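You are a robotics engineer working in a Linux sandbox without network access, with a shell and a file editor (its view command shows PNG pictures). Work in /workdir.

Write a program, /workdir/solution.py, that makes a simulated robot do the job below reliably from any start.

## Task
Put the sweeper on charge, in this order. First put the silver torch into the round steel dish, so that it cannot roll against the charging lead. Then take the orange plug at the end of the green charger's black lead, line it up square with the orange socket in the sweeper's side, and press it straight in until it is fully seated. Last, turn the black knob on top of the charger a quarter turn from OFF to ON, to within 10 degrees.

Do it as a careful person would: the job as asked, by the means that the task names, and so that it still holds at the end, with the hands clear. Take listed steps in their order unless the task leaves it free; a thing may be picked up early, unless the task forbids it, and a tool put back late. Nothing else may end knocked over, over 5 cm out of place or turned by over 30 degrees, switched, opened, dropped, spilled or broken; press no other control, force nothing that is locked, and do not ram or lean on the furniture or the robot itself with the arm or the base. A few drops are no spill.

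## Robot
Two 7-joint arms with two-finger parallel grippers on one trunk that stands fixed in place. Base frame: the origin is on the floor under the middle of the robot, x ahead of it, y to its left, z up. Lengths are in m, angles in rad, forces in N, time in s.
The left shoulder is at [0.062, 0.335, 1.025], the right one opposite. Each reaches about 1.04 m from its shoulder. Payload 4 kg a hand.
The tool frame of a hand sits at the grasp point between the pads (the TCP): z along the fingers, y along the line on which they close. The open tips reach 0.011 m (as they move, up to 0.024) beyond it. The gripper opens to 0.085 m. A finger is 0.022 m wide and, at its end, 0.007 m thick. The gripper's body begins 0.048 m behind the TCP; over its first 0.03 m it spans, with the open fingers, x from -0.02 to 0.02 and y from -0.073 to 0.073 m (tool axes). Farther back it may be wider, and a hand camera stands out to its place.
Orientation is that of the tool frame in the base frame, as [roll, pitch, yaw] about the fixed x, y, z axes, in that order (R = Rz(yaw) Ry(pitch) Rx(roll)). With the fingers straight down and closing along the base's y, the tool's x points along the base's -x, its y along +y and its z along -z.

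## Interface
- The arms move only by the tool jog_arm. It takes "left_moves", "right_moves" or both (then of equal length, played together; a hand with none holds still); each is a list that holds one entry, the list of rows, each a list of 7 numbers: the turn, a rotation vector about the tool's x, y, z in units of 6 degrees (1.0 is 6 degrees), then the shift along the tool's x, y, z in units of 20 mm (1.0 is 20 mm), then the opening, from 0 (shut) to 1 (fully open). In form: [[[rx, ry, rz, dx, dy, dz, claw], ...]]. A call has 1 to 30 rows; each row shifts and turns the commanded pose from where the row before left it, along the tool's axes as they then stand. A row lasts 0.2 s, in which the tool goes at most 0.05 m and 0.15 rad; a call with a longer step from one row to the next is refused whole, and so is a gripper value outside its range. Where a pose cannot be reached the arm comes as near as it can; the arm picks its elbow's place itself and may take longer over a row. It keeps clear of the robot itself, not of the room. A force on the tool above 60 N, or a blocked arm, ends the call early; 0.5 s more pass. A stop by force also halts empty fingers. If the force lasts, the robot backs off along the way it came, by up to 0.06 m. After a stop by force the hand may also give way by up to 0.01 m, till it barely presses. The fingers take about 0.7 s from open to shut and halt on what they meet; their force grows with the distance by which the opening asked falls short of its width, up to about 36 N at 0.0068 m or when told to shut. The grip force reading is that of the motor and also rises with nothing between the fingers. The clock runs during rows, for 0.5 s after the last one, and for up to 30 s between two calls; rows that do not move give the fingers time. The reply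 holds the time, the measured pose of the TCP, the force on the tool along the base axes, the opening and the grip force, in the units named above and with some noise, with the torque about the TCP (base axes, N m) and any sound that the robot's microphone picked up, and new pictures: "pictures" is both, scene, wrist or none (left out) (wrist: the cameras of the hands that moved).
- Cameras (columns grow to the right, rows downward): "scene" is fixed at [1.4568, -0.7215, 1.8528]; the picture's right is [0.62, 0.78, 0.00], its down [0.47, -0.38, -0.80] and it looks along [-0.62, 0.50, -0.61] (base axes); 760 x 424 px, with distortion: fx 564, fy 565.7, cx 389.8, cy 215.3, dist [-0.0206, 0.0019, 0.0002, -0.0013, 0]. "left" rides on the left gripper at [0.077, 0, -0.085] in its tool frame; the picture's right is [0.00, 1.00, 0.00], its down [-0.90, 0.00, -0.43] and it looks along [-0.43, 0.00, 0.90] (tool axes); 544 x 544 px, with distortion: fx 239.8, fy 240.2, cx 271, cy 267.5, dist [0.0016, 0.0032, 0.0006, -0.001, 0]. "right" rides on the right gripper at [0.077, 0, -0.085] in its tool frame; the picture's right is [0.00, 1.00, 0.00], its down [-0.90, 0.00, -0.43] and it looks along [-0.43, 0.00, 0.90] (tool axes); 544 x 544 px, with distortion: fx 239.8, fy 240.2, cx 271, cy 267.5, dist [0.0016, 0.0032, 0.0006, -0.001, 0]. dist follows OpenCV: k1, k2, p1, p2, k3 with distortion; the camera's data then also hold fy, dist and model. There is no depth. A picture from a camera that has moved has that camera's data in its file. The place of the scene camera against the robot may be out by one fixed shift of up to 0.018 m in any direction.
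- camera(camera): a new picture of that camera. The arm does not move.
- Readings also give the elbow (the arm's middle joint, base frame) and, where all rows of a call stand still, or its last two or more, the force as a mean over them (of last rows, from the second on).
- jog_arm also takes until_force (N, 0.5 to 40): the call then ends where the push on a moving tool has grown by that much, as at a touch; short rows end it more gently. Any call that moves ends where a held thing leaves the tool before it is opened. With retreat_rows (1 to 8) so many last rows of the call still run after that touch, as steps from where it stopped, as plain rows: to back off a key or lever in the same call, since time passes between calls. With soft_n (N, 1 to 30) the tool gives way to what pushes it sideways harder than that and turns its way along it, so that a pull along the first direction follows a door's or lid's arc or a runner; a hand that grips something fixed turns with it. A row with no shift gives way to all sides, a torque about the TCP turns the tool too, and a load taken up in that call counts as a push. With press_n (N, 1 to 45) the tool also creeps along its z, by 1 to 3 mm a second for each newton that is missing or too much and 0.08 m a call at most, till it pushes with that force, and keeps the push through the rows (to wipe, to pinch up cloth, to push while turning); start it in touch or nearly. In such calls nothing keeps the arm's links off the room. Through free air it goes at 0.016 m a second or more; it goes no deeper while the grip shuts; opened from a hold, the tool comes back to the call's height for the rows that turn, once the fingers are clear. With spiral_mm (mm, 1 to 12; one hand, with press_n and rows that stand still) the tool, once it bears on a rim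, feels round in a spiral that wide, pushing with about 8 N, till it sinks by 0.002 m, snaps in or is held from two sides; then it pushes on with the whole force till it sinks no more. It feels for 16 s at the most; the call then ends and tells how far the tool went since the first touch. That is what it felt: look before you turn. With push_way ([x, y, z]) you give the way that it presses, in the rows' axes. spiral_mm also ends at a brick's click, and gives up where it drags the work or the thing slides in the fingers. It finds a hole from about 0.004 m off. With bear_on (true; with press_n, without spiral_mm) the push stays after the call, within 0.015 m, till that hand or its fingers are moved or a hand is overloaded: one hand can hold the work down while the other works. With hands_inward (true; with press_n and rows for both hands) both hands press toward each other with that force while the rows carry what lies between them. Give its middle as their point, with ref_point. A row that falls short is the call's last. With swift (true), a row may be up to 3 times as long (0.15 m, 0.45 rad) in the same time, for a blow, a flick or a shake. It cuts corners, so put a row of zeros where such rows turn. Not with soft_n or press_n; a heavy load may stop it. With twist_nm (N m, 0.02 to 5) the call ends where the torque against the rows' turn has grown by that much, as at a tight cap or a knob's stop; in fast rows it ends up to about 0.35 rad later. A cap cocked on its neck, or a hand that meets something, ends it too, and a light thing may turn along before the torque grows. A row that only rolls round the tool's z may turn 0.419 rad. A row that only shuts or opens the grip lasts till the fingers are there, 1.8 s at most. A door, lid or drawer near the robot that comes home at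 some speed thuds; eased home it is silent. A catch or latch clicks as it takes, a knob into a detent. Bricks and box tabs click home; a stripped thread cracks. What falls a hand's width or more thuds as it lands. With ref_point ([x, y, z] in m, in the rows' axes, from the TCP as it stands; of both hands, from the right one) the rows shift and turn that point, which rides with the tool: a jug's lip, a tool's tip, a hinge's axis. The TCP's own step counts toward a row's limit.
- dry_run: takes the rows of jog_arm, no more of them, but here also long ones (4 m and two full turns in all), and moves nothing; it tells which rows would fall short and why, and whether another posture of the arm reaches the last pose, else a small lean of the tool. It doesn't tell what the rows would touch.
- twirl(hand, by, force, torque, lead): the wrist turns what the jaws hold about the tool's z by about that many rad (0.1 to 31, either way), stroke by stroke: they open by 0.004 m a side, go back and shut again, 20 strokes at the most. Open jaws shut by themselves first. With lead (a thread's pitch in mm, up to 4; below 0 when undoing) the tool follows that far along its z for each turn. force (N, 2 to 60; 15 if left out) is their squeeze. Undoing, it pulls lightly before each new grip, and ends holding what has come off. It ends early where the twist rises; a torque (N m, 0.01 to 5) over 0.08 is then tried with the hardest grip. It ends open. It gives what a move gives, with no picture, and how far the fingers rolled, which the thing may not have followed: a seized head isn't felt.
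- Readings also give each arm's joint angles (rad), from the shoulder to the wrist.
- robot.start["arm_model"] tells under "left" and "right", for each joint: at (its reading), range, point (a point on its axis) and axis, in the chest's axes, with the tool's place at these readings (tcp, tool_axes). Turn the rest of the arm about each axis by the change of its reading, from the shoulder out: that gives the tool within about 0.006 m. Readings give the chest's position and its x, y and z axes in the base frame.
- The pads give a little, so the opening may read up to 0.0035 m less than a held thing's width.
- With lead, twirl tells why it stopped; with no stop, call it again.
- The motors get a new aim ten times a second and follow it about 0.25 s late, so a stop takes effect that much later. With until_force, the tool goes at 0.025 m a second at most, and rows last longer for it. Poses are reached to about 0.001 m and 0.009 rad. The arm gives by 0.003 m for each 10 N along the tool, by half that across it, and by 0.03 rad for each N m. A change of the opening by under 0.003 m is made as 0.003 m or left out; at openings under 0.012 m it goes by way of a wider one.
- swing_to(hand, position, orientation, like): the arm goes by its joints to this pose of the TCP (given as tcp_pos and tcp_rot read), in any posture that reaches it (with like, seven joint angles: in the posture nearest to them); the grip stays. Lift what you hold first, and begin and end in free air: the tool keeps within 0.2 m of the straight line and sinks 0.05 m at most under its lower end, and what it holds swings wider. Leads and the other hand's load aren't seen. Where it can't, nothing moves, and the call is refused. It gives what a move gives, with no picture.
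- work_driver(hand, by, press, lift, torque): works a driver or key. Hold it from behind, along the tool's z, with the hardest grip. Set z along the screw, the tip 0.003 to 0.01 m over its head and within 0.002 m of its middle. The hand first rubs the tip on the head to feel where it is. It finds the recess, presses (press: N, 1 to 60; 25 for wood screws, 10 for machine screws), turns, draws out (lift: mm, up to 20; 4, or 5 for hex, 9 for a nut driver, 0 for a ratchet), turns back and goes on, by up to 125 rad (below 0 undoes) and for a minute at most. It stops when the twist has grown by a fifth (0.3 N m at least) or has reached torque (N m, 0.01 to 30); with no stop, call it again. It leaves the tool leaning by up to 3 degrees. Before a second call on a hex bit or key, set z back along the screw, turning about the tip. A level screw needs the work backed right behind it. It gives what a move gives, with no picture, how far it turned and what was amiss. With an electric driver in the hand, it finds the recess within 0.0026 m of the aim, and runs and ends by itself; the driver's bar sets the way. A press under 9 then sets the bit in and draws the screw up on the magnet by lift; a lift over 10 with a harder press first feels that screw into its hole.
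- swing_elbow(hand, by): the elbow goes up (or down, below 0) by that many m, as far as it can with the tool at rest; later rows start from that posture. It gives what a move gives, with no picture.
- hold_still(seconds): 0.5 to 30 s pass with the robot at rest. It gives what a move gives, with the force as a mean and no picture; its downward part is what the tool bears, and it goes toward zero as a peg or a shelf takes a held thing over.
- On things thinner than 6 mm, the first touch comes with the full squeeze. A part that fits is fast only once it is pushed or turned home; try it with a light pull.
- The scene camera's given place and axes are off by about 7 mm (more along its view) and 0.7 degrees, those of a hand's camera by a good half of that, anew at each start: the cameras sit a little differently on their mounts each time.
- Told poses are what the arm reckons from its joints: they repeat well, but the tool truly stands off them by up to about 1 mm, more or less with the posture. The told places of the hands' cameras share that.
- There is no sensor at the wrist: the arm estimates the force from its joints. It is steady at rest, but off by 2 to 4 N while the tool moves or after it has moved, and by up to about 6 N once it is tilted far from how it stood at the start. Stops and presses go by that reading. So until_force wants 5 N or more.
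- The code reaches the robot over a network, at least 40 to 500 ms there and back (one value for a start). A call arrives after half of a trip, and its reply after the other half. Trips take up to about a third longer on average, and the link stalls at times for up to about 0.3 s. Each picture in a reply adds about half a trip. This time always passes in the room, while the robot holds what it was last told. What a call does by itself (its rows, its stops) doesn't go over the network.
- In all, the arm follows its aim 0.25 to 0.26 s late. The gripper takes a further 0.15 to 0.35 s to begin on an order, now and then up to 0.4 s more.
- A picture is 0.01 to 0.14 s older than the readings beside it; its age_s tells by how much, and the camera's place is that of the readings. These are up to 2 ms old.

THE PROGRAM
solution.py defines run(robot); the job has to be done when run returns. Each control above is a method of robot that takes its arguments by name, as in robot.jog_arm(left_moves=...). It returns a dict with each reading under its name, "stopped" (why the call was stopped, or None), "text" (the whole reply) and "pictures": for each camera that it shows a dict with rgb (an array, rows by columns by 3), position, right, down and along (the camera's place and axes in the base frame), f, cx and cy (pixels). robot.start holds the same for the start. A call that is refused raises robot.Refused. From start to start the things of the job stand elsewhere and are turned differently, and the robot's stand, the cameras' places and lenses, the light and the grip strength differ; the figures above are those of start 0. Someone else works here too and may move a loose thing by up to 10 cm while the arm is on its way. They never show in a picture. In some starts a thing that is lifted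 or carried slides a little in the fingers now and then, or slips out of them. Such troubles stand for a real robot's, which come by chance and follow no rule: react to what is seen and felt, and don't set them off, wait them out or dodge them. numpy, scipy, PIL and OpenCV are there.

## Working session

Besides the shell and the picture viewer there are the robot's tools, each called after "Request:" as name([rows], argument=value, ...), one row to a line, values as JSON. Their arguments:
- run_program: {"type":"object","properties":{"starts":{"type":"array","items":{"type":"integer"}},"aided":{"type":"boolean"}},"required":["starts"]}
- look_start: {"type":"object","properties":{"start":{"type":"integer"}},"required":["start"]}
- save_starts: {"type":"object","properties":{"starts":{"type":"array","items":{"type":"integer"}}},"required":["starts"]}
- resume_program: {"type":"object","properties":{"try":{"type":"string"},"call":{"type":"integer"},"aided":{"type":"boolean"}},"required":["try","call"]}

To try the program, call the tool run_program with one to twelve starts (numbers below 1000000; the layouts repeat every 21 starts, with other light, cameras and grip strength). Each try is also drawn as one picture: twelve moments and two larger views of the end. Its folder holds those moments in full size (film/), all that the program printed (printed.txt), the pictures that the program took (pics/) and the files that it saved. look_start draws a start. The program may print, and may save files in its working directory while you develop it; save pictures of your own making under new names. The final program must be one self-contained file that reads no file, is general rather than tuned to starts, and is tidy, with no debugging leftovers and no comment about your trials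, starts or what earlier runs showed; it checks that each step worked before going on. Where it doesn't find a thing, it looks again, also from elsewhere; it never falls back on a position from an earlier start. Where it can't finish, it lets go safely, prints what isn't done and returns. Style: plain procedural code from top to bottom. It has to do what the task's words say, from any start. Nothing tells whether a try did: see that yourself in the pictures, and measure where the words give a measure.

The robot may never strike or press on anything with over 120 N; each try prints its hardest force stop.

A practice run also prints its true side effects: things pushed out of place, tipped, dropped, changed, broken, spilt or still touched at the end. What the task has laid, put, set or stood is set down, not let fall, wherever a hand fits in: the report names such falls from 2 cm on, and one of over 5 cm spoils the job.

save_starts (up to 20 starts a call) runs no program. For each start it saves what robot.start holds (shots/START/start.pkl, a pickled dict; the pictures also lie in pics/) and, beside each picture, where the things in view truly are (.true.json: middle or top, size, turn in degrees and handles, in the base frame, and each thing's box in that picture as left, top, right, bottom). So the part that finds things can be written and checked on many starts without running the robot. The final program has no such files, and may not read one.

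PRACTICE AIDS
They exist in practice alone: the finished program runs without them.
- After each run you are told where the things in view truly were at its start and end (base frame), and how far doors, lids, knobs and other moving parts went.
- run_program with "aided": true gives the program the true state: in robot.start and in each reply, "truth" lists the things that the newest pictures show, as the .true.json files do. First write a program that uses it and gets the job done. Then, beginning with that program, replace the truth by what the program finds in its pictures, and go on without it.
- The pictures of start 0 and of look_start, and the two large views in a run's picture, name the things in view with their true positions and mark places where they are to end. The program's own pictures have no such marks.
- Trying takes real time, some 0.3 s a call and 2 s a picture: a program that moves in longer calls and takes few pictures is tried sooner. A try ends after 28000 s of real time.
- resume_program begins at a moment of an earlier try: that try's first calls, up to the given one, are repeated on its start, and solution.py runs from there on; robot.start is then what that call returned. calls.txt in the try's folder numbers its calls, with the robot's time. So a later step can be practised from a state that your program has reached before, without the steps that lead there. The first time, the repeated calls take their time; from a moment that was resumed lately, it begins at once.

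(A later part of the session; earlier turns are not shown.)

```bash
cd /workdir; ls dev runs; wc -l dev/p*.py; cat dev/build.sh dev/log.py dev/sum.sh dev/resume.sh
```

```text
dev:
aid1.py
aid2.py
aid3.py
aidh.py
big13.png
big2.png
big7.png
big8.png
build.sh
calib.py
ex1.py
ex2.py
exh.py
geo.py
lib0.py
log.py
m1.png
m2.png
m3.png
mont.py
p1_core.py
p2_vision.py
p3_torchplan.py
p4_plan.py
p5_main.py
resume.sh
rp.py
simik.py
sum.sh
t_col.py
t_dish.py
t_f.py
t_fine.py
t_held.py
t_held2.py
t_held3.py
t_held4.py
t_held5.py
t_k.py
t_knob.py
t_m.py
t_mount.py
t_mount2.py
t_o.py
t_plugplan.py
t_survey.py
t_survey2.py
t_torchplan.py
tab.py
vis.py

runs:
003_start0
004_start0
005_start10
006_start0
007_start0
008_start0
009_start0
010_start0
010_start2
011_start0
011_start1
011_start2
011_start6
012_start2
013_start2
013_start3
013_start4
013_start5
013_start6
013_start7
014_start3
015_start10
015_start11
015_start12
015_start13
015_start8
015_start9
  467 dev/p1_core.py
  451 dev/p2_vision.py
  171 dev/p3_torchplan.py
   66 dev/p4_plan.py
  378 dev/p5_main.py
 1533 total
#!/bin/bash
cd /workdir/dev
python3 - "$@" <<'PY'
import sys
s='\n\n\n'.join(open(f).read().strip('\n') for f in ('p1_core.py','p2_vision.py','p3_torchplan.py','p4_plan.py','p5_main.py'))+'\n'
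for f in sys.argv[1:]: s+=open(f).read()
open('../solution.py','w').write(s)
PY
python3 -m py_compile ../solution.py && rm -rf ../__pycache__; wc -l ../solution.py


import pickle, functools, traceback
np.set_printoptions(precision=4, suppress=True, linewidth=200)
TR = {}; CNT = [0]
NAMES = {'torch': 'torch', 'dish': 'steel parts dish', 'plug': 'orange charge plug', 'socket': 'orange charge socket', 'charger': 'charger switch'}
def _t(): return '%6.1f' % now['state']['time']
def _tr(n):
    t = TR.get(NAMES[n])
    return t and {k: t[k] for k in ('centre', 'yaw', 'tilt', 'foot_top_z', 'now', '_n') if k in t}
def snap(camera):
    r = now['robot'].camera(camera=camera); CNT[0] += 1
    for t in r.get('truth') or []: TR[t['name']] = dict(t, _n=CNT[0])
    import sys
    tag = sys._getframe(1).f_code.co_name
    keep = {k: v for k, v in now.items() if k not in ('robot', 'backlit')}
    keep['state'] = {k: v for k, v in now['state'].items() if k != 'pictures'}
    p = dict(r['pictures'][camera]); cv2.imwrite('s%02d.png' % CNT[0], np.asarray(p.pop('rgb'))[:, :, ::-1])
    pickle.dump(dict(now=keep, camera=camera, picture=p, truth=r.get('truth'), tag=tag), open('s%02d.pkl' % CNT[0], 'wb'))
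    v = as_view(camera, r['pictures'][camera])
    print(_t(), 'snap', CNT[0], camera, tag, *([('mount', now['mount'][camera], round(float(now['mount_share'].get(camera, 0)), 2))] if tag in ('look_at',) else []))
    if tag in ('lay_torch',): print('      TRUE torch', _tr('torch'), 'tcp', pose(camera)[0])
    return v
def _wrap(name, show):
    f = globals()[name]
    @functools.wraps(f)
    def g(*a, **k):
        try: r = f(*a, **k)
        except Trouble as e: print(_t(), name, 'TROUBLE', e); raise
        try: show(r, *a, **k)
        except Exception: traceback.print_exc()
        return r
    globals()[name] = g
def _see(n):
    def show(r, view, *a):
        t = _tr(n); e = ''
        if t:
            c = np.array(t['centre'])
            if n == 'socket': c = c - 0.013 * level(np.radians(t['yaw'] + 90)); c[2] = 0.871
            e = 'err %s' % np.round((r[1] - c) * 1000, 1)
            if n in ('torch', 'plug'): e += ' yaw %.1f tilt %s' % (np.degrees(wrapped(bearing(r[2]) - np.radians(t['yaw'] + 90 * (n == 'plug')))), t['tilt'])
            if t.get('_n', 0) != CNT[0]: e += ' (old)'
        print('       see', n, view['camera'], '%.2f' % r[0], r[1], '%.0f' % np.degrees(bearing(r[2])), e)
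    _wrap('see_' + n, show)
for n in NAMES: _see(n)
def _plan(r, *a):
    print(_t(), 'plan', r and {k: (np.round(v, 2).tolist() if isinstance(v, (float, np.ndarray)) else v) for k, v in r.items() if k not in ('poses', 'index', 'goal')})
for n in ('plan_into_dish', 'plan_turn_on_bench', 'plan_plug', 'plan_knob'): _wrap(n, _plan)
def _true_nose():
    t = _tr('plug'); k = _tr('socket')
    if not t or not k: return None
    y, a = np.radians(t['yaw']), np.radians(t['tilt'])
    return np.array(t['centre']), t['tilt'], t['yaw']
def _held(r, view, held):
    p, R = pose(view['camera']); t = _tr('plug')
    print('       held', r[0], 'lean %.1f' % np.degrees(np.arcsin(r[1][2])), 'y %.3f' % r[1][1], 'tilt %.1f' % np.degrees(np.arccos(-(R @ r[1])[2])), t and ('true tilt', t['tilt'], 'err', np.round(1000 * (p + R @ r[0] - t['centre']), 1)))
_wrap('see_held_plug', _held)
def _sock(r, views):
    t = _tr('socket'); e = ''
    if t:
        c = np.array(t['centre']) - 0.013 * level(np.radians(t['yaw'] + 90)); c[2] = 0.871; e = np.round(1000 * (r[0] - c), 1)
    print('       socket', r[0], '%.2f' % r[1], 'err', e)
_wrap('measure_socket', _sock)
_wrap('see_plug_in_socket', lambda r, v: print('       seated %.4f' % r, _tr('plug')))
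_wrap('see_pointer', lambda r, *a: print('       pointer %.1f' % np.degrees(wrapped(now['angle'] + np.pi - r)), now['knob'], np.degrees(now['angle']), _tr('charger')))
def _jog(r, hand, rows, **o):
    st = now['state']; snd = [l for l in st['text'].split('\n') if l.startswith('heard')]
    if r or snd or o: print(_t(), '  jog', hand, len(rows), o, pose(hand)[0], 'F', force(hand), 'w', st[hand + '_width'], str(r)[:110], snd)
_wrap('jog', _jog)
_wrap('see_rim', lambda r, v, g: print('       rim', r, 'clear %.2f' % values_at(v['clear'], project(v, g + circle(DISH_RADIUS))).mean()) if opening(v['camera'] if v['camera'] in HANDS else 'left') < 0.05 else 0)
_wrap('take', lambda r, name, hand, *a: print(_t(), 'took', name, opening(hand), pose(hand)[0]))
for n in ('enter_socket', 'press_home'): _wrap(n, lambda r, hand, held, *a, n=n: print(_t(), n, r, 'nose', np.round(1000 * nose_offset(hand, held), 1), force(hand)))
for n in ('stow_torch', 'plug_in', 'switch_on'): _wrap(n, lambda r, n=n: print(_t(), 'DONE', n, _tr('torch') if n == 'stow_torch' else ''))
_run = run
def run(robot):
    TR.clear(); CNT[0] = 0
    for t in robot.start.get('truth') or []: TR[t['name']] = dict(t, _n=0)
    _run(robot)
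#!/bin/bash
for d in /workdir/runs/$1_*; do echo "== $d"; grep -E "enter_socket|plan|TROUBLE|Trying|Not done|Looking|stays|Traceback|Error|left the tool|rim |DONE stow|seated" $d/printed.txt | sed -E "s/'q': \[[^]]*\], //; s/stopped in row/row/" | cut -c1-190; done
#!/bin/bash
# usage: resume.sh RUN SNAP 'python statements'  -> builds a dev solution that starts from that snap's state, prints the call number
cd /workdir/dev
python3 - "$1" "$2" "$3" <<'PY'
import sys,base64,pickle,re
run,n,code=sys.argv[1],int(sys.argv[2]),sys.argv[3]
d=pickle.load(open(f'/workdir/runs/{run}/s{n:02d}.pkl','rb'))
b=base64.b64encode(pickle.dumps(d['now'])).decode()
body='\n'.join('        '+l for l in code.split('\n'))
open('/tmp/res.py','w').write(f'''
import base64
def run(robot):
    TR.clear(); CNT[0] = {n}
    now.clear(); now.update(pickle.loads(base64.b64decode("{b}"))); now.update(robot=robot, backlit={{}})
    now["state"] = robot.hold_still(seconds=0.5)
    try:
{body}
    except Trouble as e: print('TROUBLE', e)
''')
calls=[l for l in open(f'/workdir/runs/{run}/calls.txt') if 'camera' in l]
print(len(calls),'camera calls; first snap here:',min(int(f[1:3]) for f in __import__('os').listdir(f'/workdir/runs/{run}') if re.match(r's\d\d.pkl',f)))
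print(calls[n-1] if n<=len(calls) else calls)
PY
./build.sh log.py /tmp/res.py
```

```bash
cd /workdir; cat dev/p1_core.py
```

```text
"""Put the sweeper on charge: torch into the dish, plug into the socket, knob to ON."""
import cv2
import numpy as np
from scipy import ndimage, optimize
from scipy.spatial.transform import Rotation

HANDS = ("left", "right")
UP = np.array([0.0, 0.0, 1.0])

# Sizes of the things (m). An outline lists (place along the axis, radius).
BENCH_Z = 0.90
CHARGER_TOP_Z = 1.0
KNOB_TOP_Z = 1.0245
DISH_RADIUS, DISH_RIM_Z, DISH_FLOOR_Z = 0.075, 0.942, 0.911
SOCKET_RIM_Z = 0.871
TORCH = np.array([(-0.0835, 0.0135), (-0.06, 0.0145), (0.024, 0.0155), (0.042, 0.022), (0.0835, 0.022)])
PLUG = np.array([(-0.045, 0.0078), (-0.0249, 0.0181), (0.0166, 0.0181), (0.0171, 0.0176), (0.0172, 0.0142), (0.045, 0.0142)])
SOCKET = np.array([(-0.0314, 0.0211), (-0.0029, 0.0211), (0.0, 0.0184)])
BORE = (-0.0018, 0.0162)
KNOB_FOOT = np.array([(0.0, 0.016), (0.006, 0.016)])
SEAT_DEPTH = 0.025
WRIST_TO_TCP = 0.3095

# All that is known during one run: the robot, its last readings and what was found.
now = {}
rng = np.random.default_rng(1)


class Trouble(Exception):
    """A step did not work."""


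# ---------------------------------------------------------------- geometry

def unit(v):
    v = np.asarray(v, float)
    return v / np.maximum(np.linalg.norm(v, axis=-1, keepdims=True), 1e-12)


def level(angle):
    """The level direction with this bearing."""
    angle = np.asarray(angle, float)
    return np.stack([np.cos(angle), np.sin(angle), np.zeros_like(angle)], -1)


def bearing(v):
    return np.arctan2(v[..., 1], v[..., 0])


def wrapped(angle):
    return (angle + np.pi) % (2 * np.pi) - np.pi


def tool_axes(z, x):
    """Rotation matrices with this z and with x as near to the given one as can be."""
    z, x = np.broadcast_arrays(unit(z), np.asarray(x, float))
    x = unit(x - z * np.sum(x * z, -1, keepdims=True))
    return np.stack([x, np.cross(z, x), z], -1)


def turn(vector):
    return Rotation.from_rotvec(vector).as_matrix()


def turn_between(start, end):
    """The rotation vector, in base axes, that takes one orientation to another."""
    return Rotation.from_matrix(end @ np.swapaxes(start, -1, -2)).as_rotvec()


def combinations(*lists):
    return [g.ravel() for g in np.meshgrid(*lists, indexing="ij")]


# ---------------------------------------------------------------- the arms' kinematics

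def read_arm(model, chest):
    axis = unit(model["axis"])
    low, high = np.array(model["range"]).T
    return {"at": np.array(model["at"]), "low": low, "high": high, "axis": axis,
            "skew": np.array([np.cross(np.eye(3), a) for a in axis]),
            "point": np.array(model["point"]) + chest, "tcp": np.array(model["tcp"]) + chest,
            "tool": tool_axes(model["tool_axes"][2], model["tool_axes"][0])}


def chain(hand, q):
    """Tool place, tool axes, joint places and joint axes for each row of joint angles."""
    arm = now["arms"][hand]
    change = np.atleast_2d(q) - arm["at"]
    rot, shift = np.eye(3)[None], np.zeros((len(change), 3))
    points, axes = np.empty((2, len(change), 7, 3))
    for i, skew in enumerate(arm["skew"]):
        points[:, i] = rot @ arm["point"][i] + shift
        axes[:, i] = rot @ arm["axis"][i]
        angle = change[:, i, None, None]
        rot = rot @ (np.eye(3) + np.sin(angle) * skew + (1 - np.cos(angle)) * (skew @ skew))
        shift = points[:, i] - rot @ arm["point"][i]
    return rot @ arm["tcp"] + shift, rot @ arm["tool"], points, axes


def solve(hand, q, place, rot, rounds):
    """Move the joints by least steps toward the tool poses; also gives the error left."""
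    arm = now["arms"][hand]
    for k in range(rounds + 1):
        tcp, tool, points, axes = chain(hand, q)
        error = np.hstack([place - tcp, 0.3 * turn_between(tool, rot)])
        if k == rounds:
            return q, np.linalg.norm(error, axis=1)
        slope = np.concatenate([np.cross(axes, tcp[:, None] - points), 0.3 * axes], 2)
        square = np.swapaxes(slope, 1, 2) @ slope + 2e-4 * np.eye(6)
        step = (slope @ np.linalg.solve(square, error[..., None]))[..., 0]
        step *= np.minimum(1, 0.35 / (np.abs(step).max(1, keepdims=True) + 1e-9))
        q = np.clip(q + step, arm["low"], arm["high"])


def postures(hand, place, rot, each):
    """Several postures for every tool pose: the angles and the pose that each belongs to."""
    arm = now["arms"][hand]
    which = np.repeat(np.arange(len(place)), each)
    place, rot = place[which], rot[which]
    out = place - WRIST_TO_TCP * rot[:, :, 2] - arm["point"][1]
    facing = bearing(np.cross(arm["axis"][1], UP))
    q = rng.uniform([-0.5, 0.3, -0.7, 1.0, -2.4, -1.2, -2.6], [0.5, 0.9, 0.7, 1.8, 2.4, 1.6, 2.6], (len(which), 7))
    q[:, 0] += wrapped(arm["at"][0] + (bearing(out) - facing) * arm["axis"][0, 2])
    q[::each] = joints(hand)
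    q, _ = solve(hand, q, place, rot, 14)
    q[:, 4::2] = np.where(np.abs(q[:, 4::2]) >= arm["high"][4::2], -0.95 * q[:, 4::2], q[:, 4::2])
    q, error = solve(hand, q, place, rot, 14)
    return q[error < 5e-4], which[error < 5e-4]


# ---------------------------------------------------------------- keeping clear

def finger_reach(width):
    """How far the finger tips stand beyond the TCP."""
    return 0.024 - 0.057 + np.sqrt(0.057 ** 2 - (width / 2 - 0.0065) ** 2)


def hand_balls(width):
    """Balls (x, y, z, radius) in the tool frame that cover the hand, margin included."""
    tip, half = finger_reach(width), width / 2
    balls = [(0, 0, -0.265, 0.058), (0, 0, -0.215, 0.054), (0, 0, -0.165, 0.052), (0, 0, -0.12, 0.047),
             (0, 0, -0.07, 0.027), (0.085, 0, -0.094, 0.033)]
    for side in (-1, 1):
        balls += [(0.06, side * 0.028, -0.148, 0.032), (-0.044, side * 0.008, -0.09, 0.023),
                  (0, side * (0.03 + 0.3 * width), -0.06, 0.024), (0, side * (half + 0.012), tip - 0.05, 0.021)]
        balls += [(x, side * (half + y), tip - z, 0.002)
                  for x in (-0.011, 0.011) for y, z in ((0.007, 0), (0.008, 0.012), (0.009, 0.025))]
    return np.array(balls)


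def hand_in_room(place, rot, balls):
    return place[:, None] + balls[:, :3] @ np.swapaxes(rot, 1, 2)


def link_balls(points):
    """Balls along upper arm and forearm: their middles and radii, margin included."""
    upper, fore = np.linspace(0.3, 1, 6)[:, None], np.linspace(0.2, 1, 5)[:, None]
    middles = np.concatenate([points[:, 1, None] * (1 - upper) + points[:, 3, None] * upper,
                              points[:, 3, None] * (1 - fore) + points[:, 5, None] * fore], 1)
    return middles, np.array([0.06, 0.06, 0.06, 0.06, 0.068, 0.075, 0.066, 0.058, 0.056, 0.058, 0.064])


def block(origin, angle, low, high):
    """An upright box, given by two corners in a frame with this origin and bearing."""
    rot, low, high = turn(UP * angle), np.array(low), np.array(high)
    return "block", np.array([origin[0], origin[1], 0]) + rot @ (low + high) / 2, rot, (high - low) / 2


def rod(start, end, radius):
    return "rod", np.asarray(start, float), np.asarray(end, float), radius


def distance_to(thing, points):
    kind, middle, other, size = thing
    d = points - middle
    if kind == "block":
        d = np.abs(d @ other) - size
        return np.linalg.norm(np.maximum(d, 0), axis=-1) + np.minimum(d.max(-1), 0)
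    if kind == "rod":
        along = other - middle
        share = np.clip(d @ along / (along @ along), 0, 1)
        return np.linalg.norm(d - share[..., None] * along, axis=-1) - size
    return np.hypot(np.hypot(d[..., 0], d[..., 1]) - other, np.maximum(d[..., 2], 0)) - size


def obstacles(hand, without=(), parked=True):
    """The robot's own parts and all that is known of the room, but for the things named."""
    other = HANDS[hand == "left"]
    tcp, tool, points, _ = (x[0] for x in chain(other, now["home"][other] if parked else joints(other)))
    own = now["arms"][hand]["point"]
    things = [block((0, 0), 0, (-0.12, -0.46, 0.8), (0.18, 0.46, 0.9)), rod((0, 0, 0.9), (0, 0, 1.9), 0.05),
              rod((0, 0, 1.6), (0, 0, 1.9), 0.12), rod(own[0], own[1], 0.05), rod(points[0], points[1], 0.06),
              rod(points[1], points[3], 0.07), rod(points[3], points[5], 0.07),
              rod(points[5], tcp - 0.04 * tool[:, 2], 0.09)]
    for name, parts in now["room"].items():
        if name not in without:
            things += parts
    return things


def gaps(middles, radii, things):
    return np.min([distance_to(thing, middles) for thing in things], 0) - radii


def ease_of_gaps(gap, radii):
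    """1 with room to spare, 0 at the margin, below 0 in touch. Finger tips may come close."""
    return np.minimum(gap / np.where(radii > 0.01, 0.025, 0.002), 1).min(-1)


def ease_of_posture(hand, q, width, things):
    arm = now["arms"][hand]
    tcp, tool, points, _ = chain(hand, q)
    balls = hand_balls(width)
    links, link_radii = link_balls(points)
    radii = np.concatenate([link_radii, balls[:, 3]])
    gap = gaps(np.concatenate([links, hand_in_room(tcp, tool, balls)], 1), radii, things)
    travel_left = np.minimum(q - arm["low"], arm["high"] - q).min(1)
    return np.minimum(ease_of_gaps(gap, radii), (travel_left - 0.04) / 0.25)


def ease_of_pose(hand, place, rot, width, things):
    """A quick rating of tool poses, by the wrist's distance and the hand's room alone."""
    stretch = np.linalg.norm(place - WRIST_TO_TCP * rot[:, :, 2] - now["arms"][hand]["point"][1], axis=1)
    ease = np.minimum(np.minimum((0.729 - stretch) / 0.025, (stretch - 0.26) / 0.04), 1)
    balls, near = hand_balls(width), ease > 0
    if near.any():
        gap = gaps(hand_in_room(place[near], rot[near], balls), balls[:, 3], things)
        ease[near] = np.minimum(ease[near], ease_of_gaps(gap, balls[:, 3]))
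    return ease


def rehearse(hand, q, legs, things):
    """Play straight moves (place, rot, width) from each posture; gives their ease and end postures."""
    q = np.array(q, ndmin=2)
    ease = np.ones(len(q))
    for place, rot, width in legs:
        start, tool, _, _ = chain(hand, q)
        shift, twist = place - start, turn_between(tool, rot)
        steps = int(max(np.linalg.norm(shift, axis=1).max() / 0.02, np.linalg.norm(twist, axis=1).max() / 0.08)) + 1
        for share in np.arange(1, steps + 1) / steps:
            live = ease > -2
            if not live.any():
                return ease, q
            goal = start[live] + share * shift[live], turn(share * twist[live]) @ tool[live]
            after, error = solve(hand, q[live], *goal, 3)
            smooth = (0.45 - np.abs(after - q[live]).max(1)) / 0.2
            ease[live] = np.min([ease[live], ease_of_posture(hand, after, width, things),
                                 smooth, (0.002 - error) / 0.001], 0)
            q[live] = after
    return ease, q


def best_from_here(hand, legs, worth, things):
    """Of several courses, each a row in every leg, the poses of the best that begins in the present posture."""
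    ease, _ = rehearse(hand, np.tile(joints(hand), (len(worth), 1)), legs, things)
    best = np.argmax(np.where(ease > -0.2, ease + worth, -np.inf))
    if ease[best] <= -0.2:
        raise Trouble("the %s arm has no free way from where it stands" % hand)
    return best, [(place[best], rot[best]) for place, rot, _ in legs]


def checked(hand, legs, without):
    """The poses of one course, once it is found free from the present posture."""
    legs = [(place[None], rot[None], width) for place, rot, width in legs]
    return best_from_here(hand, legs, np.zeros(1), obstacles(hand, without))[1]


def best_course(hand, legs, worth, things, each=12):
    """Of several courses, each a row in every leg, choose one and the posture to begin it in."""
    q, which = postures(hand, legs[0][0], legs[0][1], each)
    free = ease_of_posture(hand, q, legs[0][2], things) > 0
    q, which = q[free], which[free]
    if not len(q):
        return None
    ease, _ = rehearse(hand, q, [(place[which], rot[which], width) for place, rot, width in legs], things)
    score = ease + worth[which] - 0.04 * np.abs(q - joints(hand)).max(1) - 0.08 * np.abs(q[:, 2])
    best = np.argmax(np.where(ease > 0, score, -np.inf))
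    if ease[best] <= 0:
        return None
    return {"hand": hand, "q": q[best], "index": which[best], "ease": ease[best], "score": score[best],
            "poses": [(place[which[best]], rot[which[best]]) for place, rot, _ in legs]}


def joint_route(hand, goal, things):
    """Postures that lead to the goal with free straight joint moves between them."""
    arm, start, width = now["arms"][hand], joints(hand), opening(hand)
    least = min(0.3, ease_of_posture(hand, np.array([start, goal]), width, things).min() - 0.05)

    def free(a, b):
        steps = np.linspace(a, b, int(np.abs(b - a).max() / 0.05) + 2)
        return ease_of_posture(hand, steps, width, things).min() >= least

    if free(start, goal):
        return [goal]
    upright = np.array([0, 0.1, 0, 1.1, 0, 1.5, 0])
    for spread in (0.15, 0.35, 0.7, 1.2):
        lifts = rng.uniform(0, 0.9, (150, 1)) * [0, 1, 1, 1, 0, 0.5, 0]
        vias = [end + lifts * (upright - end) + rng.normal(0, spread, (150, 7)) * [1, 0.5, 1, 0.5, 1, 1, 1]
                for end in (start, (start + goal) / 2, goal)]
        vias = np.clip(np.vstack(vias), arm["low"] + 0.15, arm["high"] - 0.15)
        vias = vias[ease_of_posture(hand, vias, width, things) > 0.6]
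        vias = vias[np.argsort(np.linalg.norm(vias - start, axis=1) + np.linalg.norm(vias - goal, axis=1))][:70]
        outward, inward = [], []
        for via in vias:
            from_start, to_goal = free(start, via), free(via, goal)
            if from_start and to_goal:
                return [via, goal]
            outward += [via] * int(from_start)
            inward += [via] * int(to_goal)
        for first in outward[:10]:
            for second in inward[:10]:
                if free(first, second):
                    return [first, second, goal]
    raise Trouble("no free way for the %s arm" % hand)


# ---------------------------------------------------------------- moving

def joints(hand):
    return np.array(now["state"][hand + "_joint angles"])


def opening(hand):
    return float(np.clip(now["state"][hand + "_width"], 0, 0.085))


def pose(hand):
    state = now["state"]
    return np.array(state[hand + "_tcp_pos"]), Rotation.from_euler("xyz", state[hand + "_tcp_rot"]).as_matrix()


def force(hand):
    return np.array(now["state"][hand + "_wrist_force"])


def jog(hand, rows, **options):
    """Send rows of (turn, shift) in tool axes with the opening last asked; tells why it stopped."""
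    claw = now["width"][hand] / 0.085
    rows = [[*map(float, twist / np.radians(6)), *map(float, shift / 0.02), float(claw)] for twist, shift in rows]
    for first in range(0, len(rows), 30):
        try:
            now["state"] = now["robot"].jog_arm(**{hand + "_moves": [rows[first:first + 30]]}, **options)
        except now["robot"].Refused as refusal:
            raise Trouble("a move was refused: %s" % refusal)
        if now["state"]["stopped"]:
            return now["state"]["stopped"]
    return None


def rest(hand, count, **options):
    return jog(hand, [(np.zeros(3), np.zeros(3))] * count, **options)


def set_fingers(hand, width):
    now["width"][hand] = min(width, 0.085)
    rest(hand, 3)


def glide(hand, poses, step=0.025, **options):
    """Take the tool along straight lines through the poses; tells why it stopped early."""
    here, tool = pose(hand)
    rows = []
    for place, rot in poses:
        twist = tool.T @ turn_between(tool, rot)
        count = int(max(np.linalg.norm(place - here) / step, np.linalg.norm(twist) / min(0.1, 5 * step))) + 1
        rows += [(twist / count, (tool @ turn(twist * k / count)).T @ (place - here) / count) for k in range(count)]
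        here, tool = place, rot
    return jog(hand, rows, **options)


def go(hand, poses, step=0.025):
    """Glide through free air and check that the tool arrived."""
    stopped = glide(hand, poses, step)
    if stopped or np.linalg.norm(pose(hand)[0] - poses[-1][0]) > 0.006:
        raise Trouble("the %s hand fell short (%s)" % (hand, stopped))


def nudge(hand, shift, step, **options):
    """Shift the tool in a straight line, in base axes; tells why it stopped early."""
    place, rot = pose(hand)
    return glide(hand, [(place + shift, rot)], step, **options)


def heard(*sounds):
    return any(sound in line for line in now["state"]["text"].splitlines() if line.startswith("heard") for sound in sounds)


def swing(hand, start, goal):
    """Swing straight by the joints, in parts so short that the tool hardly sags."""
    place, rot, _, _ = chain(hand, np.linspace(start, goal, 9))
    if np.abs(goal - start)[:6].max() < 1.1 and place[:, 2].min() > place[[0, -1], 2].min() - 0.03:
        angles = Rotation.from_matrix(rot[-1]).as_euler("xyz")
        try:
            now["state"] = now["robot"].swing_to(hand=hand, position=place[-1].tolist(), orientation=angles.tolist(),
                                                 like=goal.tolist())
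            if now["state"]["stopped"] or np.abs(joints(hand) - goal).max() > 0.25:
                raise Trouble("the %s arm did not get there (%s)" % (hand, now["state"]["stopped"]))
            return
        except now["robot"].Refused as refusal:
            if np.abs(goal - start).max() < 0.3:
                raise Trouble("a swing was refused: %s" % refusal)
    swing(hand, start, (start + goal) / 2)
    swing(hand, (start + goal) / 2, goal)


def travel(hand, goal):
    """Bring the arm into a posture, round all that is known."""
    route = [joints(hand)] + joint_route(hand, goal, obstacles(hand, parked=False))
    for start, end in zip(route, route[1:]):
        swing(hand, start, end)


def park(hand):
    if np.abs(joints(hand) - now["home"][hand]).max() > 0.1:
        travel(hand, now["home"][hand])


def begin(plan):
    """Bring the plan's hand, open, to its first pose, and the other one out of its way."""
    hand = plan["hand"]
    park(HANDS[hand == "left"])
    if opening(hand) < 0.084:
        set_fingers(hand, 0.085)
    travel(hand, plan["q"])
    return hand


# ---------------------------------------------------------------- the room

def note_charger(knob, angle):
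    """The charger is screwed to a corner of the bench; tall things stand at that end."""
    now["knob"], now["angle"] = knob, angle
    now["room"]["bench"] = [block(knob, angle, (-0.15, -0.09, 0.6), (0.65, 1.15, BENCH_Z)),
                            block(knob, angle, (0.13, -0.09, BENCH_Z), (0.29, 0.14, 1.05)),
                            block(knob, angle, (-0.15, 0.85, BENCH_Z), (0.65, 1.15, 1.2))]
    now["room"]["charger"] = [block(knob, angle, (-0.14, -0.11, BENCH_Z), (0.05, 0.11, CHARGER_TOP_Z))]
    now["room"]["knob"] = [rod((*knob[:2], CHARGER_TOP_Z), (*knob[:2], 1.005), 0.02)]


def note_socket(rim):
    """The socket stands off the sweeper's side, under the cab's door and its handle."""
    now["socket"], angle = rim, now["angle"]
    now["room"]["sweeper"] = [block(rim, angle, (-1.2, 0.047, 0), (0.18, 1.0, 1.2)),
                              block(rim, angle, (-1.2, 0.005, 1.13), (0.375, 1.0, 2.1)),
                              block(rim, angle, (-1.2, 0.005, 1.0), (-0.07, 1.0, 1.13)),
                              block(rim, angle, (-1.2, -0.07, 0), (-0.33, 1.0, 1.1)),
                              block(rim, angle, (0.32, -0.04, 1.24), (0.375, 0.01, 1.5))]
    now["room"]["socket"] = [block(rim, angle, (-0.026, -0.026, rim[2] - 0.04), (0.026, 0.05, rim[2]))]


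def note_dish(middle):
    now["dish"] = np.array([middle[0], middle[1], DISH_RIM_Z])
    now["room"]["dish"] = [("ring", now["dish"] - 0.003 * UP, DISH_RADIUS - 0.0035, 0.003)]


def note_lying(name, middle, axis, outline):
    now[name] = middle, axis
    radius = outline[:, 1].max()
    now["room"][name] = [rod(middle + (outline[0, 0] + radius / 2) * axis,
                             middle + (outline[-1, 0] - radius / 2) * axis, radius)]


def note_plugged_in():
    """The lead rises out of the plug and hangs over to the bench."""
    top = now["socket"] + 0.11 * UP
    edge = top + 0.2 * level(now["angle"]) - 0.1 * level(now["angle"] + np.pi / 2) - 0.07 * UP
    now["room"]["plug"] = [rod(now["socket"], top, 0.025), rod(top, edge, 0.03)]
```

```bash
cd /workdir; cat dev/p5_main.py
```

```text
# ---------------------------------------------------------------- looking round

def look_at(target, distance, side=None):
    """Take a hand's camera to a place over the target, if wished toward one side of it, and look."""
    heading, tilt, spin = combinations(np.radians(np.arange(0, 360, 30)), np.radians([5, 20, 35, 50]),
                                       np.radians(np.arange(0, 360, 45)))
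    rot = tool_axes(-np.sin(tilt)[:, None] * level(heading) - np.cos(tilt)[:, None] * UP, level(spin))
    place = target - rot @ ([0.077, 0, -0.085] + distance * unit([-0.15, 0, 1]))
    worth = -tilt if side is None else np.cos(heading - side) * np.sin(tilt) - 0.3 * tilt
    plans = []
    for hand in HANDS:
        things = obstacles(hand)
        ease = ease_of_pose(hand, place, rot, 0.085, things)
        some = np.argsort(-(ease + worth + rng.uniform(0, 0.1, len(ease))))[:30]
        plans.append(best_course(hand, [(place[some], rot[some], 0.085)], worth[some], things, 8))
    if not best_of(plans):
        raise Trouble("no hand can look there")
    return snap(begin(best_of(plans)))


def other_views(centre):
    """New pictures of a place, one after another, from more and more sides."""
    yield snap("scene")
    if "bench" in now["room"]:
        for side in (None, 0, 2.1, -2.1):
            try:
                yield look_at(centre, 0.32, side)
            except Trouble as trouble:
                print("Looking round: %s." % trouble)
        for hand in HANDS:
            park(hand)
    else:
        for hand in HANDS:
            for spin in (1.5, 3.0, 4.5):
                travel(hand, now["home"][hand] - np.sign(now["home"][hand][6]) * spin * np.eye(7)[6])
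                yield snap(hand)
            park(hand)
    yield snap("scene")


def spotted(name, views, centre, reach):
    """Look for a thing in these pictures and note where it is; tells whether it was there."""
    see, least = {"charger": (see_charger, 0.66), "socket": (see_socket, 0.6), "dish": (see_dish, 0.6),
                  "torch": (see_torch, 0.68), "plug": (see_plug, 0.6)}[name]
    sightings = [(see(view, centre, reach), view["camera"] in HANDS) for view in views]
    sightings = [(score + 0.15 * near, place, axis) for (score, place, axis), near in sightings if score > least]
    if not sightings:
        return False
    _, place, axis = max(sightings, key=lambda sighting: sighting[0])
    if name == "charger":
        note_charger(place, bearing(axis))
    elif name == "socket":
        note_socket(place)
    elif name == "dish":
        note_dish(place)
    else:
        note_lying(name, place, axis, TORCH if name == "torch" else PLUG)
    return True


def locate(name, views, centre, reach):
    """Find a thing in the pictures at hand, or else in new ones."""
    if not spotted(name, views, centre, reach):
        if not any(spotted(name, [view], centre, reach + 0.1) for view in other_views(centre)):
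            raise Trouble("the %s was not found" % name)


def survey():
    views = [as_view(camera, picture) for camera, picture in now["state"]["pictures"].items()]
    locate("charger", views, np.array([0.6, 0, BENCH_Z]), 0.6)
    corner, rot = now["knob"] * [1, 1, 0] + BENCH_Z * UP, turn(UP * now["angle"])
    locate("socket", views, corner + rot @ [-0.35, 0.5, 0], 0.22)
    for name in ("dish", "torch", "plug"):
        locate(name, views, corner + rot @ [0.15, 0.42, 0], 0.4)


# ---------------------------------------------------------------- taking and letting go

def has_moved(before, after):
    return np.linalg.norm(after[0] - before[0]) > 0.008 or after[1] @ before[1] < np.cos(0.1)


def holding(hand, name):
    low, high = {"torch": (0.022, 0.036), "plug": (0.02, 0.041)}.get(name, (0, 0))
    return now["width"][hand] == 0 and low < opening(hand) < high


def take(name, hand, legs_now, width, without):
    """Come down on a lying thing, looking anew on the way, and shut the fingers on it. Gives the poses to go on with."""
    for _ in range(4):
        if not spotted(name, [snap(hand)], now[name][0], 0.13):
            raise Trouble("the %s is not where it was" % name)
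        poses, before = checked(hand, legs_now(), without), now[name]
        set_fingers(hand, width)
        go(hand, poses[:2])
        if spotted(name, [snap(hand)], now[name][0], 0.13) and not has_moved(before, now[name]):
            near, grip, *onward = checked(hand, legs_now()[1:], without)
            go(hand, [near])
            if not glide(hand, [grip], 0.004, until_force=9):
                set_fingers(hand, 0)
                rest(hand, 3)
                if holding(hand, name):
                    now["trail"] = [pose(hand)]
                    return onward
                set_fingers(hand, width)
            go(hand, [near], 0.01)
        go(hand, poses[:1])
        set_fingers(hand, 0.085)
    raise Trouble("the %s could not be taken" % name)


def carry(hand, name, goal, step=0.015):
    stopped = glide(hand, [goal], step)
    if not holding(hand, name):
        raise Trouble("the %s slipped out of the fingers" % name)
    if stopped:
        raise Trouble("the hand was stopped with the %s (%s)" % (name, stopped))
    now["trail"].append(goal)


def back_off(hand):
    """Open the fingers and draw the hand back out of whatever it is near."""
    set_fingers(hand, max(0.05, opening(hand)))
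    place, rot = pose(hand)
    ways = unit(np.array([-rot[:, 2] + 0.3 * UP, -rot[:, 2], -rot[:, 2] + UP, UP]))
    legs = [(*drawn_in(hand, place + 0.08 * ways, np.tile(rot, (4, 1, 1))), 0.05)]
    ease, _ = rehearse(hand, np.tile(joints(hand), (4, 1)), legs, obstacles(hand, without=("torch", "plug", "knob")))
    glide(hand, [(legs[0][0][np.argmax(ease - 0.2 * np.arange(4))], rot)], 0.015, until_force=15)


def recover(hand, name, trouble):
    """After a mishap: set a thing that is still held down where it was taken, and get clear."""
    print("Trying again, since %s." % trouble)
    if holding(hand, name):
        glide(hand, now["trail"][:0:-1], 0.015)
        glide(hand, now["trail"][:1], 0.003, until_force=6)
    back_off(hand)


# ---------------------------------------------------------------- the torch

def bare_bench(views, torch):
    """A test that tells for places whether the pictures show free bench all round them."""
    around = np.vstack([np.zeros(3), 0.02 * level(np.arange(6) * np.pi / 3), 0.04 * level(np.arange(10) * np.pi / 5)])

    def is_bare(places):
        points = places[..., None, :] * [1, 1, 0] + around + BENCH_Z * UP
        wood = np.max([values_at(view["wood"], project(view, points)) for view in views], 0)
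        own = distance_to(rod(torch[0] - 0.085 * torch[1], torch[0] + 0.085 * torch[1], 0), points) < 0.05
        return np.all(((wood > 0.3) | own) & on_bench(points), -1)

    return is_bare


def torch_is_stowed():
    middle, axis = now["torch"]
    return all(np.linalg.norm((spot - now["dish"])[:2]) < DISH_RADIUS - 0.005 for spot in (middle, middle + TORCH[-1, 0] * axis))


def dish_has_stayed(view):
    """Look for the dish's rim under the held torch, and note where it is now."""
    before = now["dish"]
    middle, share = see_rim(view, before)
    if share > 0.27:
        note_dish(middle)
    elif not spotted("dish", [view], before, 0.13):
        if values_at(view["clear"], project(view, before + circle(DISH_RADIUS))).mean() > 0.25:
            raise Trouble("the dish is not where it was")
    return np.linalg.norm(now["dish"] - before) < 0.005


def lay_torch(hand, plan):
    """Bring the torch over its goal, lower it till it bears, and let go."""
    for _ in range(3):
        goals = dish_goals() if plan["into_dish"] else tuple(x[None] for x in plan["goal"])
        things = obstacles(hand, without=("torch",))
        rating, roll = (x[:, 0] for x in rate_laying(hand, goals, plan["grip"][None], things, plan["into_dish"]))
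        worth = 0.3 * rating - 0.5 * np.abs(roll) - 0.3 * np.abs(wrapped(bearing(goals[1]) - bearing(plan["goal"][1])))
        legs = lay_legs(hand, np.tile(plan["grip"], (len(roll), 1)).T, goals, roll, plan["into_dish"])
        best, (over, near, down, away) = best_from_here(hand, legs, worth, things)
        carry(hand, "torch", over)
        if not plan["into_dish"] or dish_has_stayed(snap(hand)):
            break
    if not glide(hand, [near], 0.004, until_force=7):
        glide(hand, [(down[0] - 0.006 * UP, down[1])], 0.0015, until_force=5)
    set_fingers(hand, 0.044)
    note_lying("torch", goals[0][best], goals[1][best], TORCH)
    go(hand, [away], 0.015)


def stow_torch():
    """Lay the torch in the dish. Where no hand can do that in one go, first turn it on the bench."""
    turned = False
    for _ in range(10):
        view = look_at((now["torch"][0] + now["dish"]) / 2, 0.32)
        locate("dish", [view], now["dish"], 0.13)
        locate("torch", [view], now["torch"][0], 0.2)
        if torch_is_stowed():
            return
        plan = plan_into_dish(now["torch"])
        if not plan or (plan["score"] < -0.6 and not turned):
            plan = plan_turn_on_bench(now["torch"], bare_bench([view, snap("scene")], now["torch"])) or plan
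        if not plan:
            raise Trouble("no hand can take the torch")
        hand = plan["hand"]

        def legs_now():
            return take_legs(hand, now["torch"], plan["grip"], plan["skew"], plan["roll"], plan["into_dish"])

        try:
            begin(plan)
            lifted, = take("torch", hand, legs_now, 0.046 if abs(plan["roll"]) > 0.1 else 0.056, ("torch",))
            carry(hand, "torch", lifted, 0.01)
            lay_torch(hand, plan)
            turned = not plan["into_dish"]
        except Trouble as trouble:
            recover(hand, "torch", trouble)
    raise Trouble("the torch does not lie in the dish")


# ---------------------------------------------------------------- the plug

def nose_offset(hand, held):
    """Where the tip of the plug's nose is, counted from the middle of the socket's rim."""
    place, rot = pose(hand)
    return place + rot @ (held[0] + PLUG[-1, 0] * held[1]) - now["socket"]


def line_up(hand, held, heading, heights):
    """Come down over the socket in steps, measuring plug and socket in the same pictures."""
    views = []
    for height in heights:
        goal, = checked(hand, [(*over_socket(held, heading, height), 0.036)], ("plug", "socket"))
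        carry(hand, "plug", goal, 0.01)
        views.append(snap(hand))
        held = see_held_plug(views[-1], held)
        rim, share = measure_socket(views)
        if share < 0.5:
            raise Trouble("the socket was not seen under the plug")
        note_socket(rim)
    return held


def enter_socket(hand, held, heading, aim):
    """Set the nose just over a place beside the socket's middle and lower it gently; tells whether it went in."""
    place, rot = over_socket(held, heading, 0.003)
    carry(hand, "plug", (place + aim, rot), 0.004)
    for _ in range(3):
        miss = (nose_offset(hand, held) - aim) * [1, 1, 0]
        if np.linalg.norm(miss) > 0.0005:
            nudge(hand, -miss, 0.002)
    nudge(hand, -0.013 * UP, 0.001, until_force=5)
    return nose_offset(hand, held)[2] < -0.005


def find_bore(hand, held, heading):
    """Bring the nose into the socket. Where it meets the rim, lift it, look again and try a little to one side."""
    held = line_up(hand, held, heading, (0.04, 0.025, 0.01))
    ahead, aside = level(heading), level(heading + np.pi / 2)
    for far, side in (0, 0), (0, 0), (2, 0), (-2, 0), (1, 1.5), (-1, -1.5), (1, -1.5), (-1, 1.5), (4, 0), (-4, 0):
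        if enter_socket(hand, held, heading, 0.001 * (far * ahead + side * aside)):
            return held
        nudge(hand, 0.006 * UP, 0.003)
        held = line_up(hand, held, heading, (0.012,))
    raise Trouble("the plug did not go into the socket")


def press_home(hand, held):
    """Press the plug straight down till it snaps in. Without that sound, try it with a light pull."""
    for push in (20, 32):
        nudge(hand, -(SEAT_DEPTH + nose_offset(hand, held)[2] + 0.0008 * push) * UP, 0.0015, until_force=push)
        if heard("snap", "click"):
            return
    if not nudge(hand, 0.008 * UP, 0.001, until_force=7):
        raise Trouble("the plug did not latch")
    nudge(hand, -0.012 * UP, 0.001, until_force=20)


def seat_plug(hand, held, heading):
    """Press the plug home, let go, and see from a step back that it is in to the full depth."""
    for _ in range(3):
        press_home(hand, held)
        set_fingers(hand, 0.052)
        place, rot = pose(hand)
        go(hand, [(place - 0.09 * rot[:, 2], rot)], 0.015)
        depth = see_plug_in_socket(snap(hand))
        if depth > SEAT_DEPTH - 0.0015:
            return
        if depth < 0.008:
            break
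        glide(hand, [over_socket(held, heading, -depth)], 0.005, until_force=9)
        set_fingers(hand, 0)
        rest(hand, 3)
    raise Trouble("the plug did not stay in the socket")


def plug_in():
    for _ in range(6):
        plan = plan_plug()
        if not plan:
            raise Trouble("no hand can take the plug")
        hand, lean, heading = plan["hand"], plan["lean"], plan["heading"]

        def legs_now():
            place, rot = grip_pose(*now["plug"], -0.015, lean, 0.0135, 1, 0)
            return pick_legs(hand, place, rot, 0.06) + plug_carry_legs(place, rot, plug_in_tool(lean), heading)

        try:
            begin(plan)
            held = plug_in_tool(lean)
            for goal in take("plug", hand, legs_now, 0.06, ("plug", "socket"))[:3]:
                carry(hand, "plug", goal)
                held = see_held_plug(snap(hand), held)
            seat_plug(hand, find_bore(hand, held, heading), heading)
            note_plugged_in()
            return
        except Trouble as trouble:
            recover(hand, "plug", trouble)
            locate("plug", [look_at(now["plug"][0], 0.32)], now["plug"][0], 0.25)
    raise Trouble("the plug is not in the socket")


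# ---------------------------------------------------------------- the knob

def switch_on():
    """ON lies a quarter turn clockwise from OFF, where the pointer faces the label."""
    pointer = now["angle"] + np.pi
    for _ in range(5):
        plan = plan_knob(pointer, now["angle"] + np.pi / 2)
        if not plan:
            raise Trouble("no hand can reach the knob")
        hand = plan["hand"]
        try:
            begin(plan)
            pointer, goal = see_pointer(snap(hand)), now["angle"] + np.pi / 2
            if abs(wrapped(pointer - goal)) > np.radians(6):
                over, grip, _, _ = checked(hand, knob_legs(pointer, goal, plan["flip"]), ("knob",))
                set_fingers(hand, 0.03)
                go(hand, [over])
                if glide(hand, [grip], 0.004, until_force=9):
                    raise Trouble("the fingers met the knob")
                set_fingers(hand, 0)
                rest(hand, 3)
                if not 0.006 < opening(hand) < 0.014:
                    raise Trouble("the fingers missed the knob's ridge")
                jog(hand, [(UP * wrapped(pointer - goal) / 24, np.zeros(3))] * 24, twist_nm=1.0)
                set_fingers(hand, 0.03)
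                nudge(hand, 0.05 * UP, 0.015)
                set_fingers(hand, 0.085)
                pointer = see_pointer(snap(hand))
            if abs(wrapped(pointer - now["angle"] - np.pi / 2)) <= np.radians(6):
                return
        except Trouble as trouble:
            recover(hand, "knob", trouble)
    raise Trouble("the knob does not point to ON")


def run(robot):
    start = robot.start
    now.clear()
    now.update(robot=robot, state=start, room={}, width=dict.fromkeys(HANDS, 0.085), backlit={}, mount_share={},
               mount=dict.fromkeys(("scene", *HANDS), np.zeros(3)),
               arms={hand: read_arm(start["arm_model"][hand], np.array(start["chest position"])) for hand in HANDS})
    now["home"] = {hand: joints(hand) for hand in HANDS}
    left_to_do = ["torch into the dish", "plug into the socket", "knob to ON"]
    try:
        survey()
        for step in (stow_torch, plug_in, switch_on):
            step()
            left_to_do.pop(0)
        print("The sweeper is on charge.")
    except Trouble as trouble:
        print("Not done: %s, since %s." % ("; ".join(left_to_do), trouble))
    for hand in HANDS:
        try:
            park(hand)
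        except Trouble as trouble:
            print("The %s arm stays where it is, since %s." % (hand, trouble))
```

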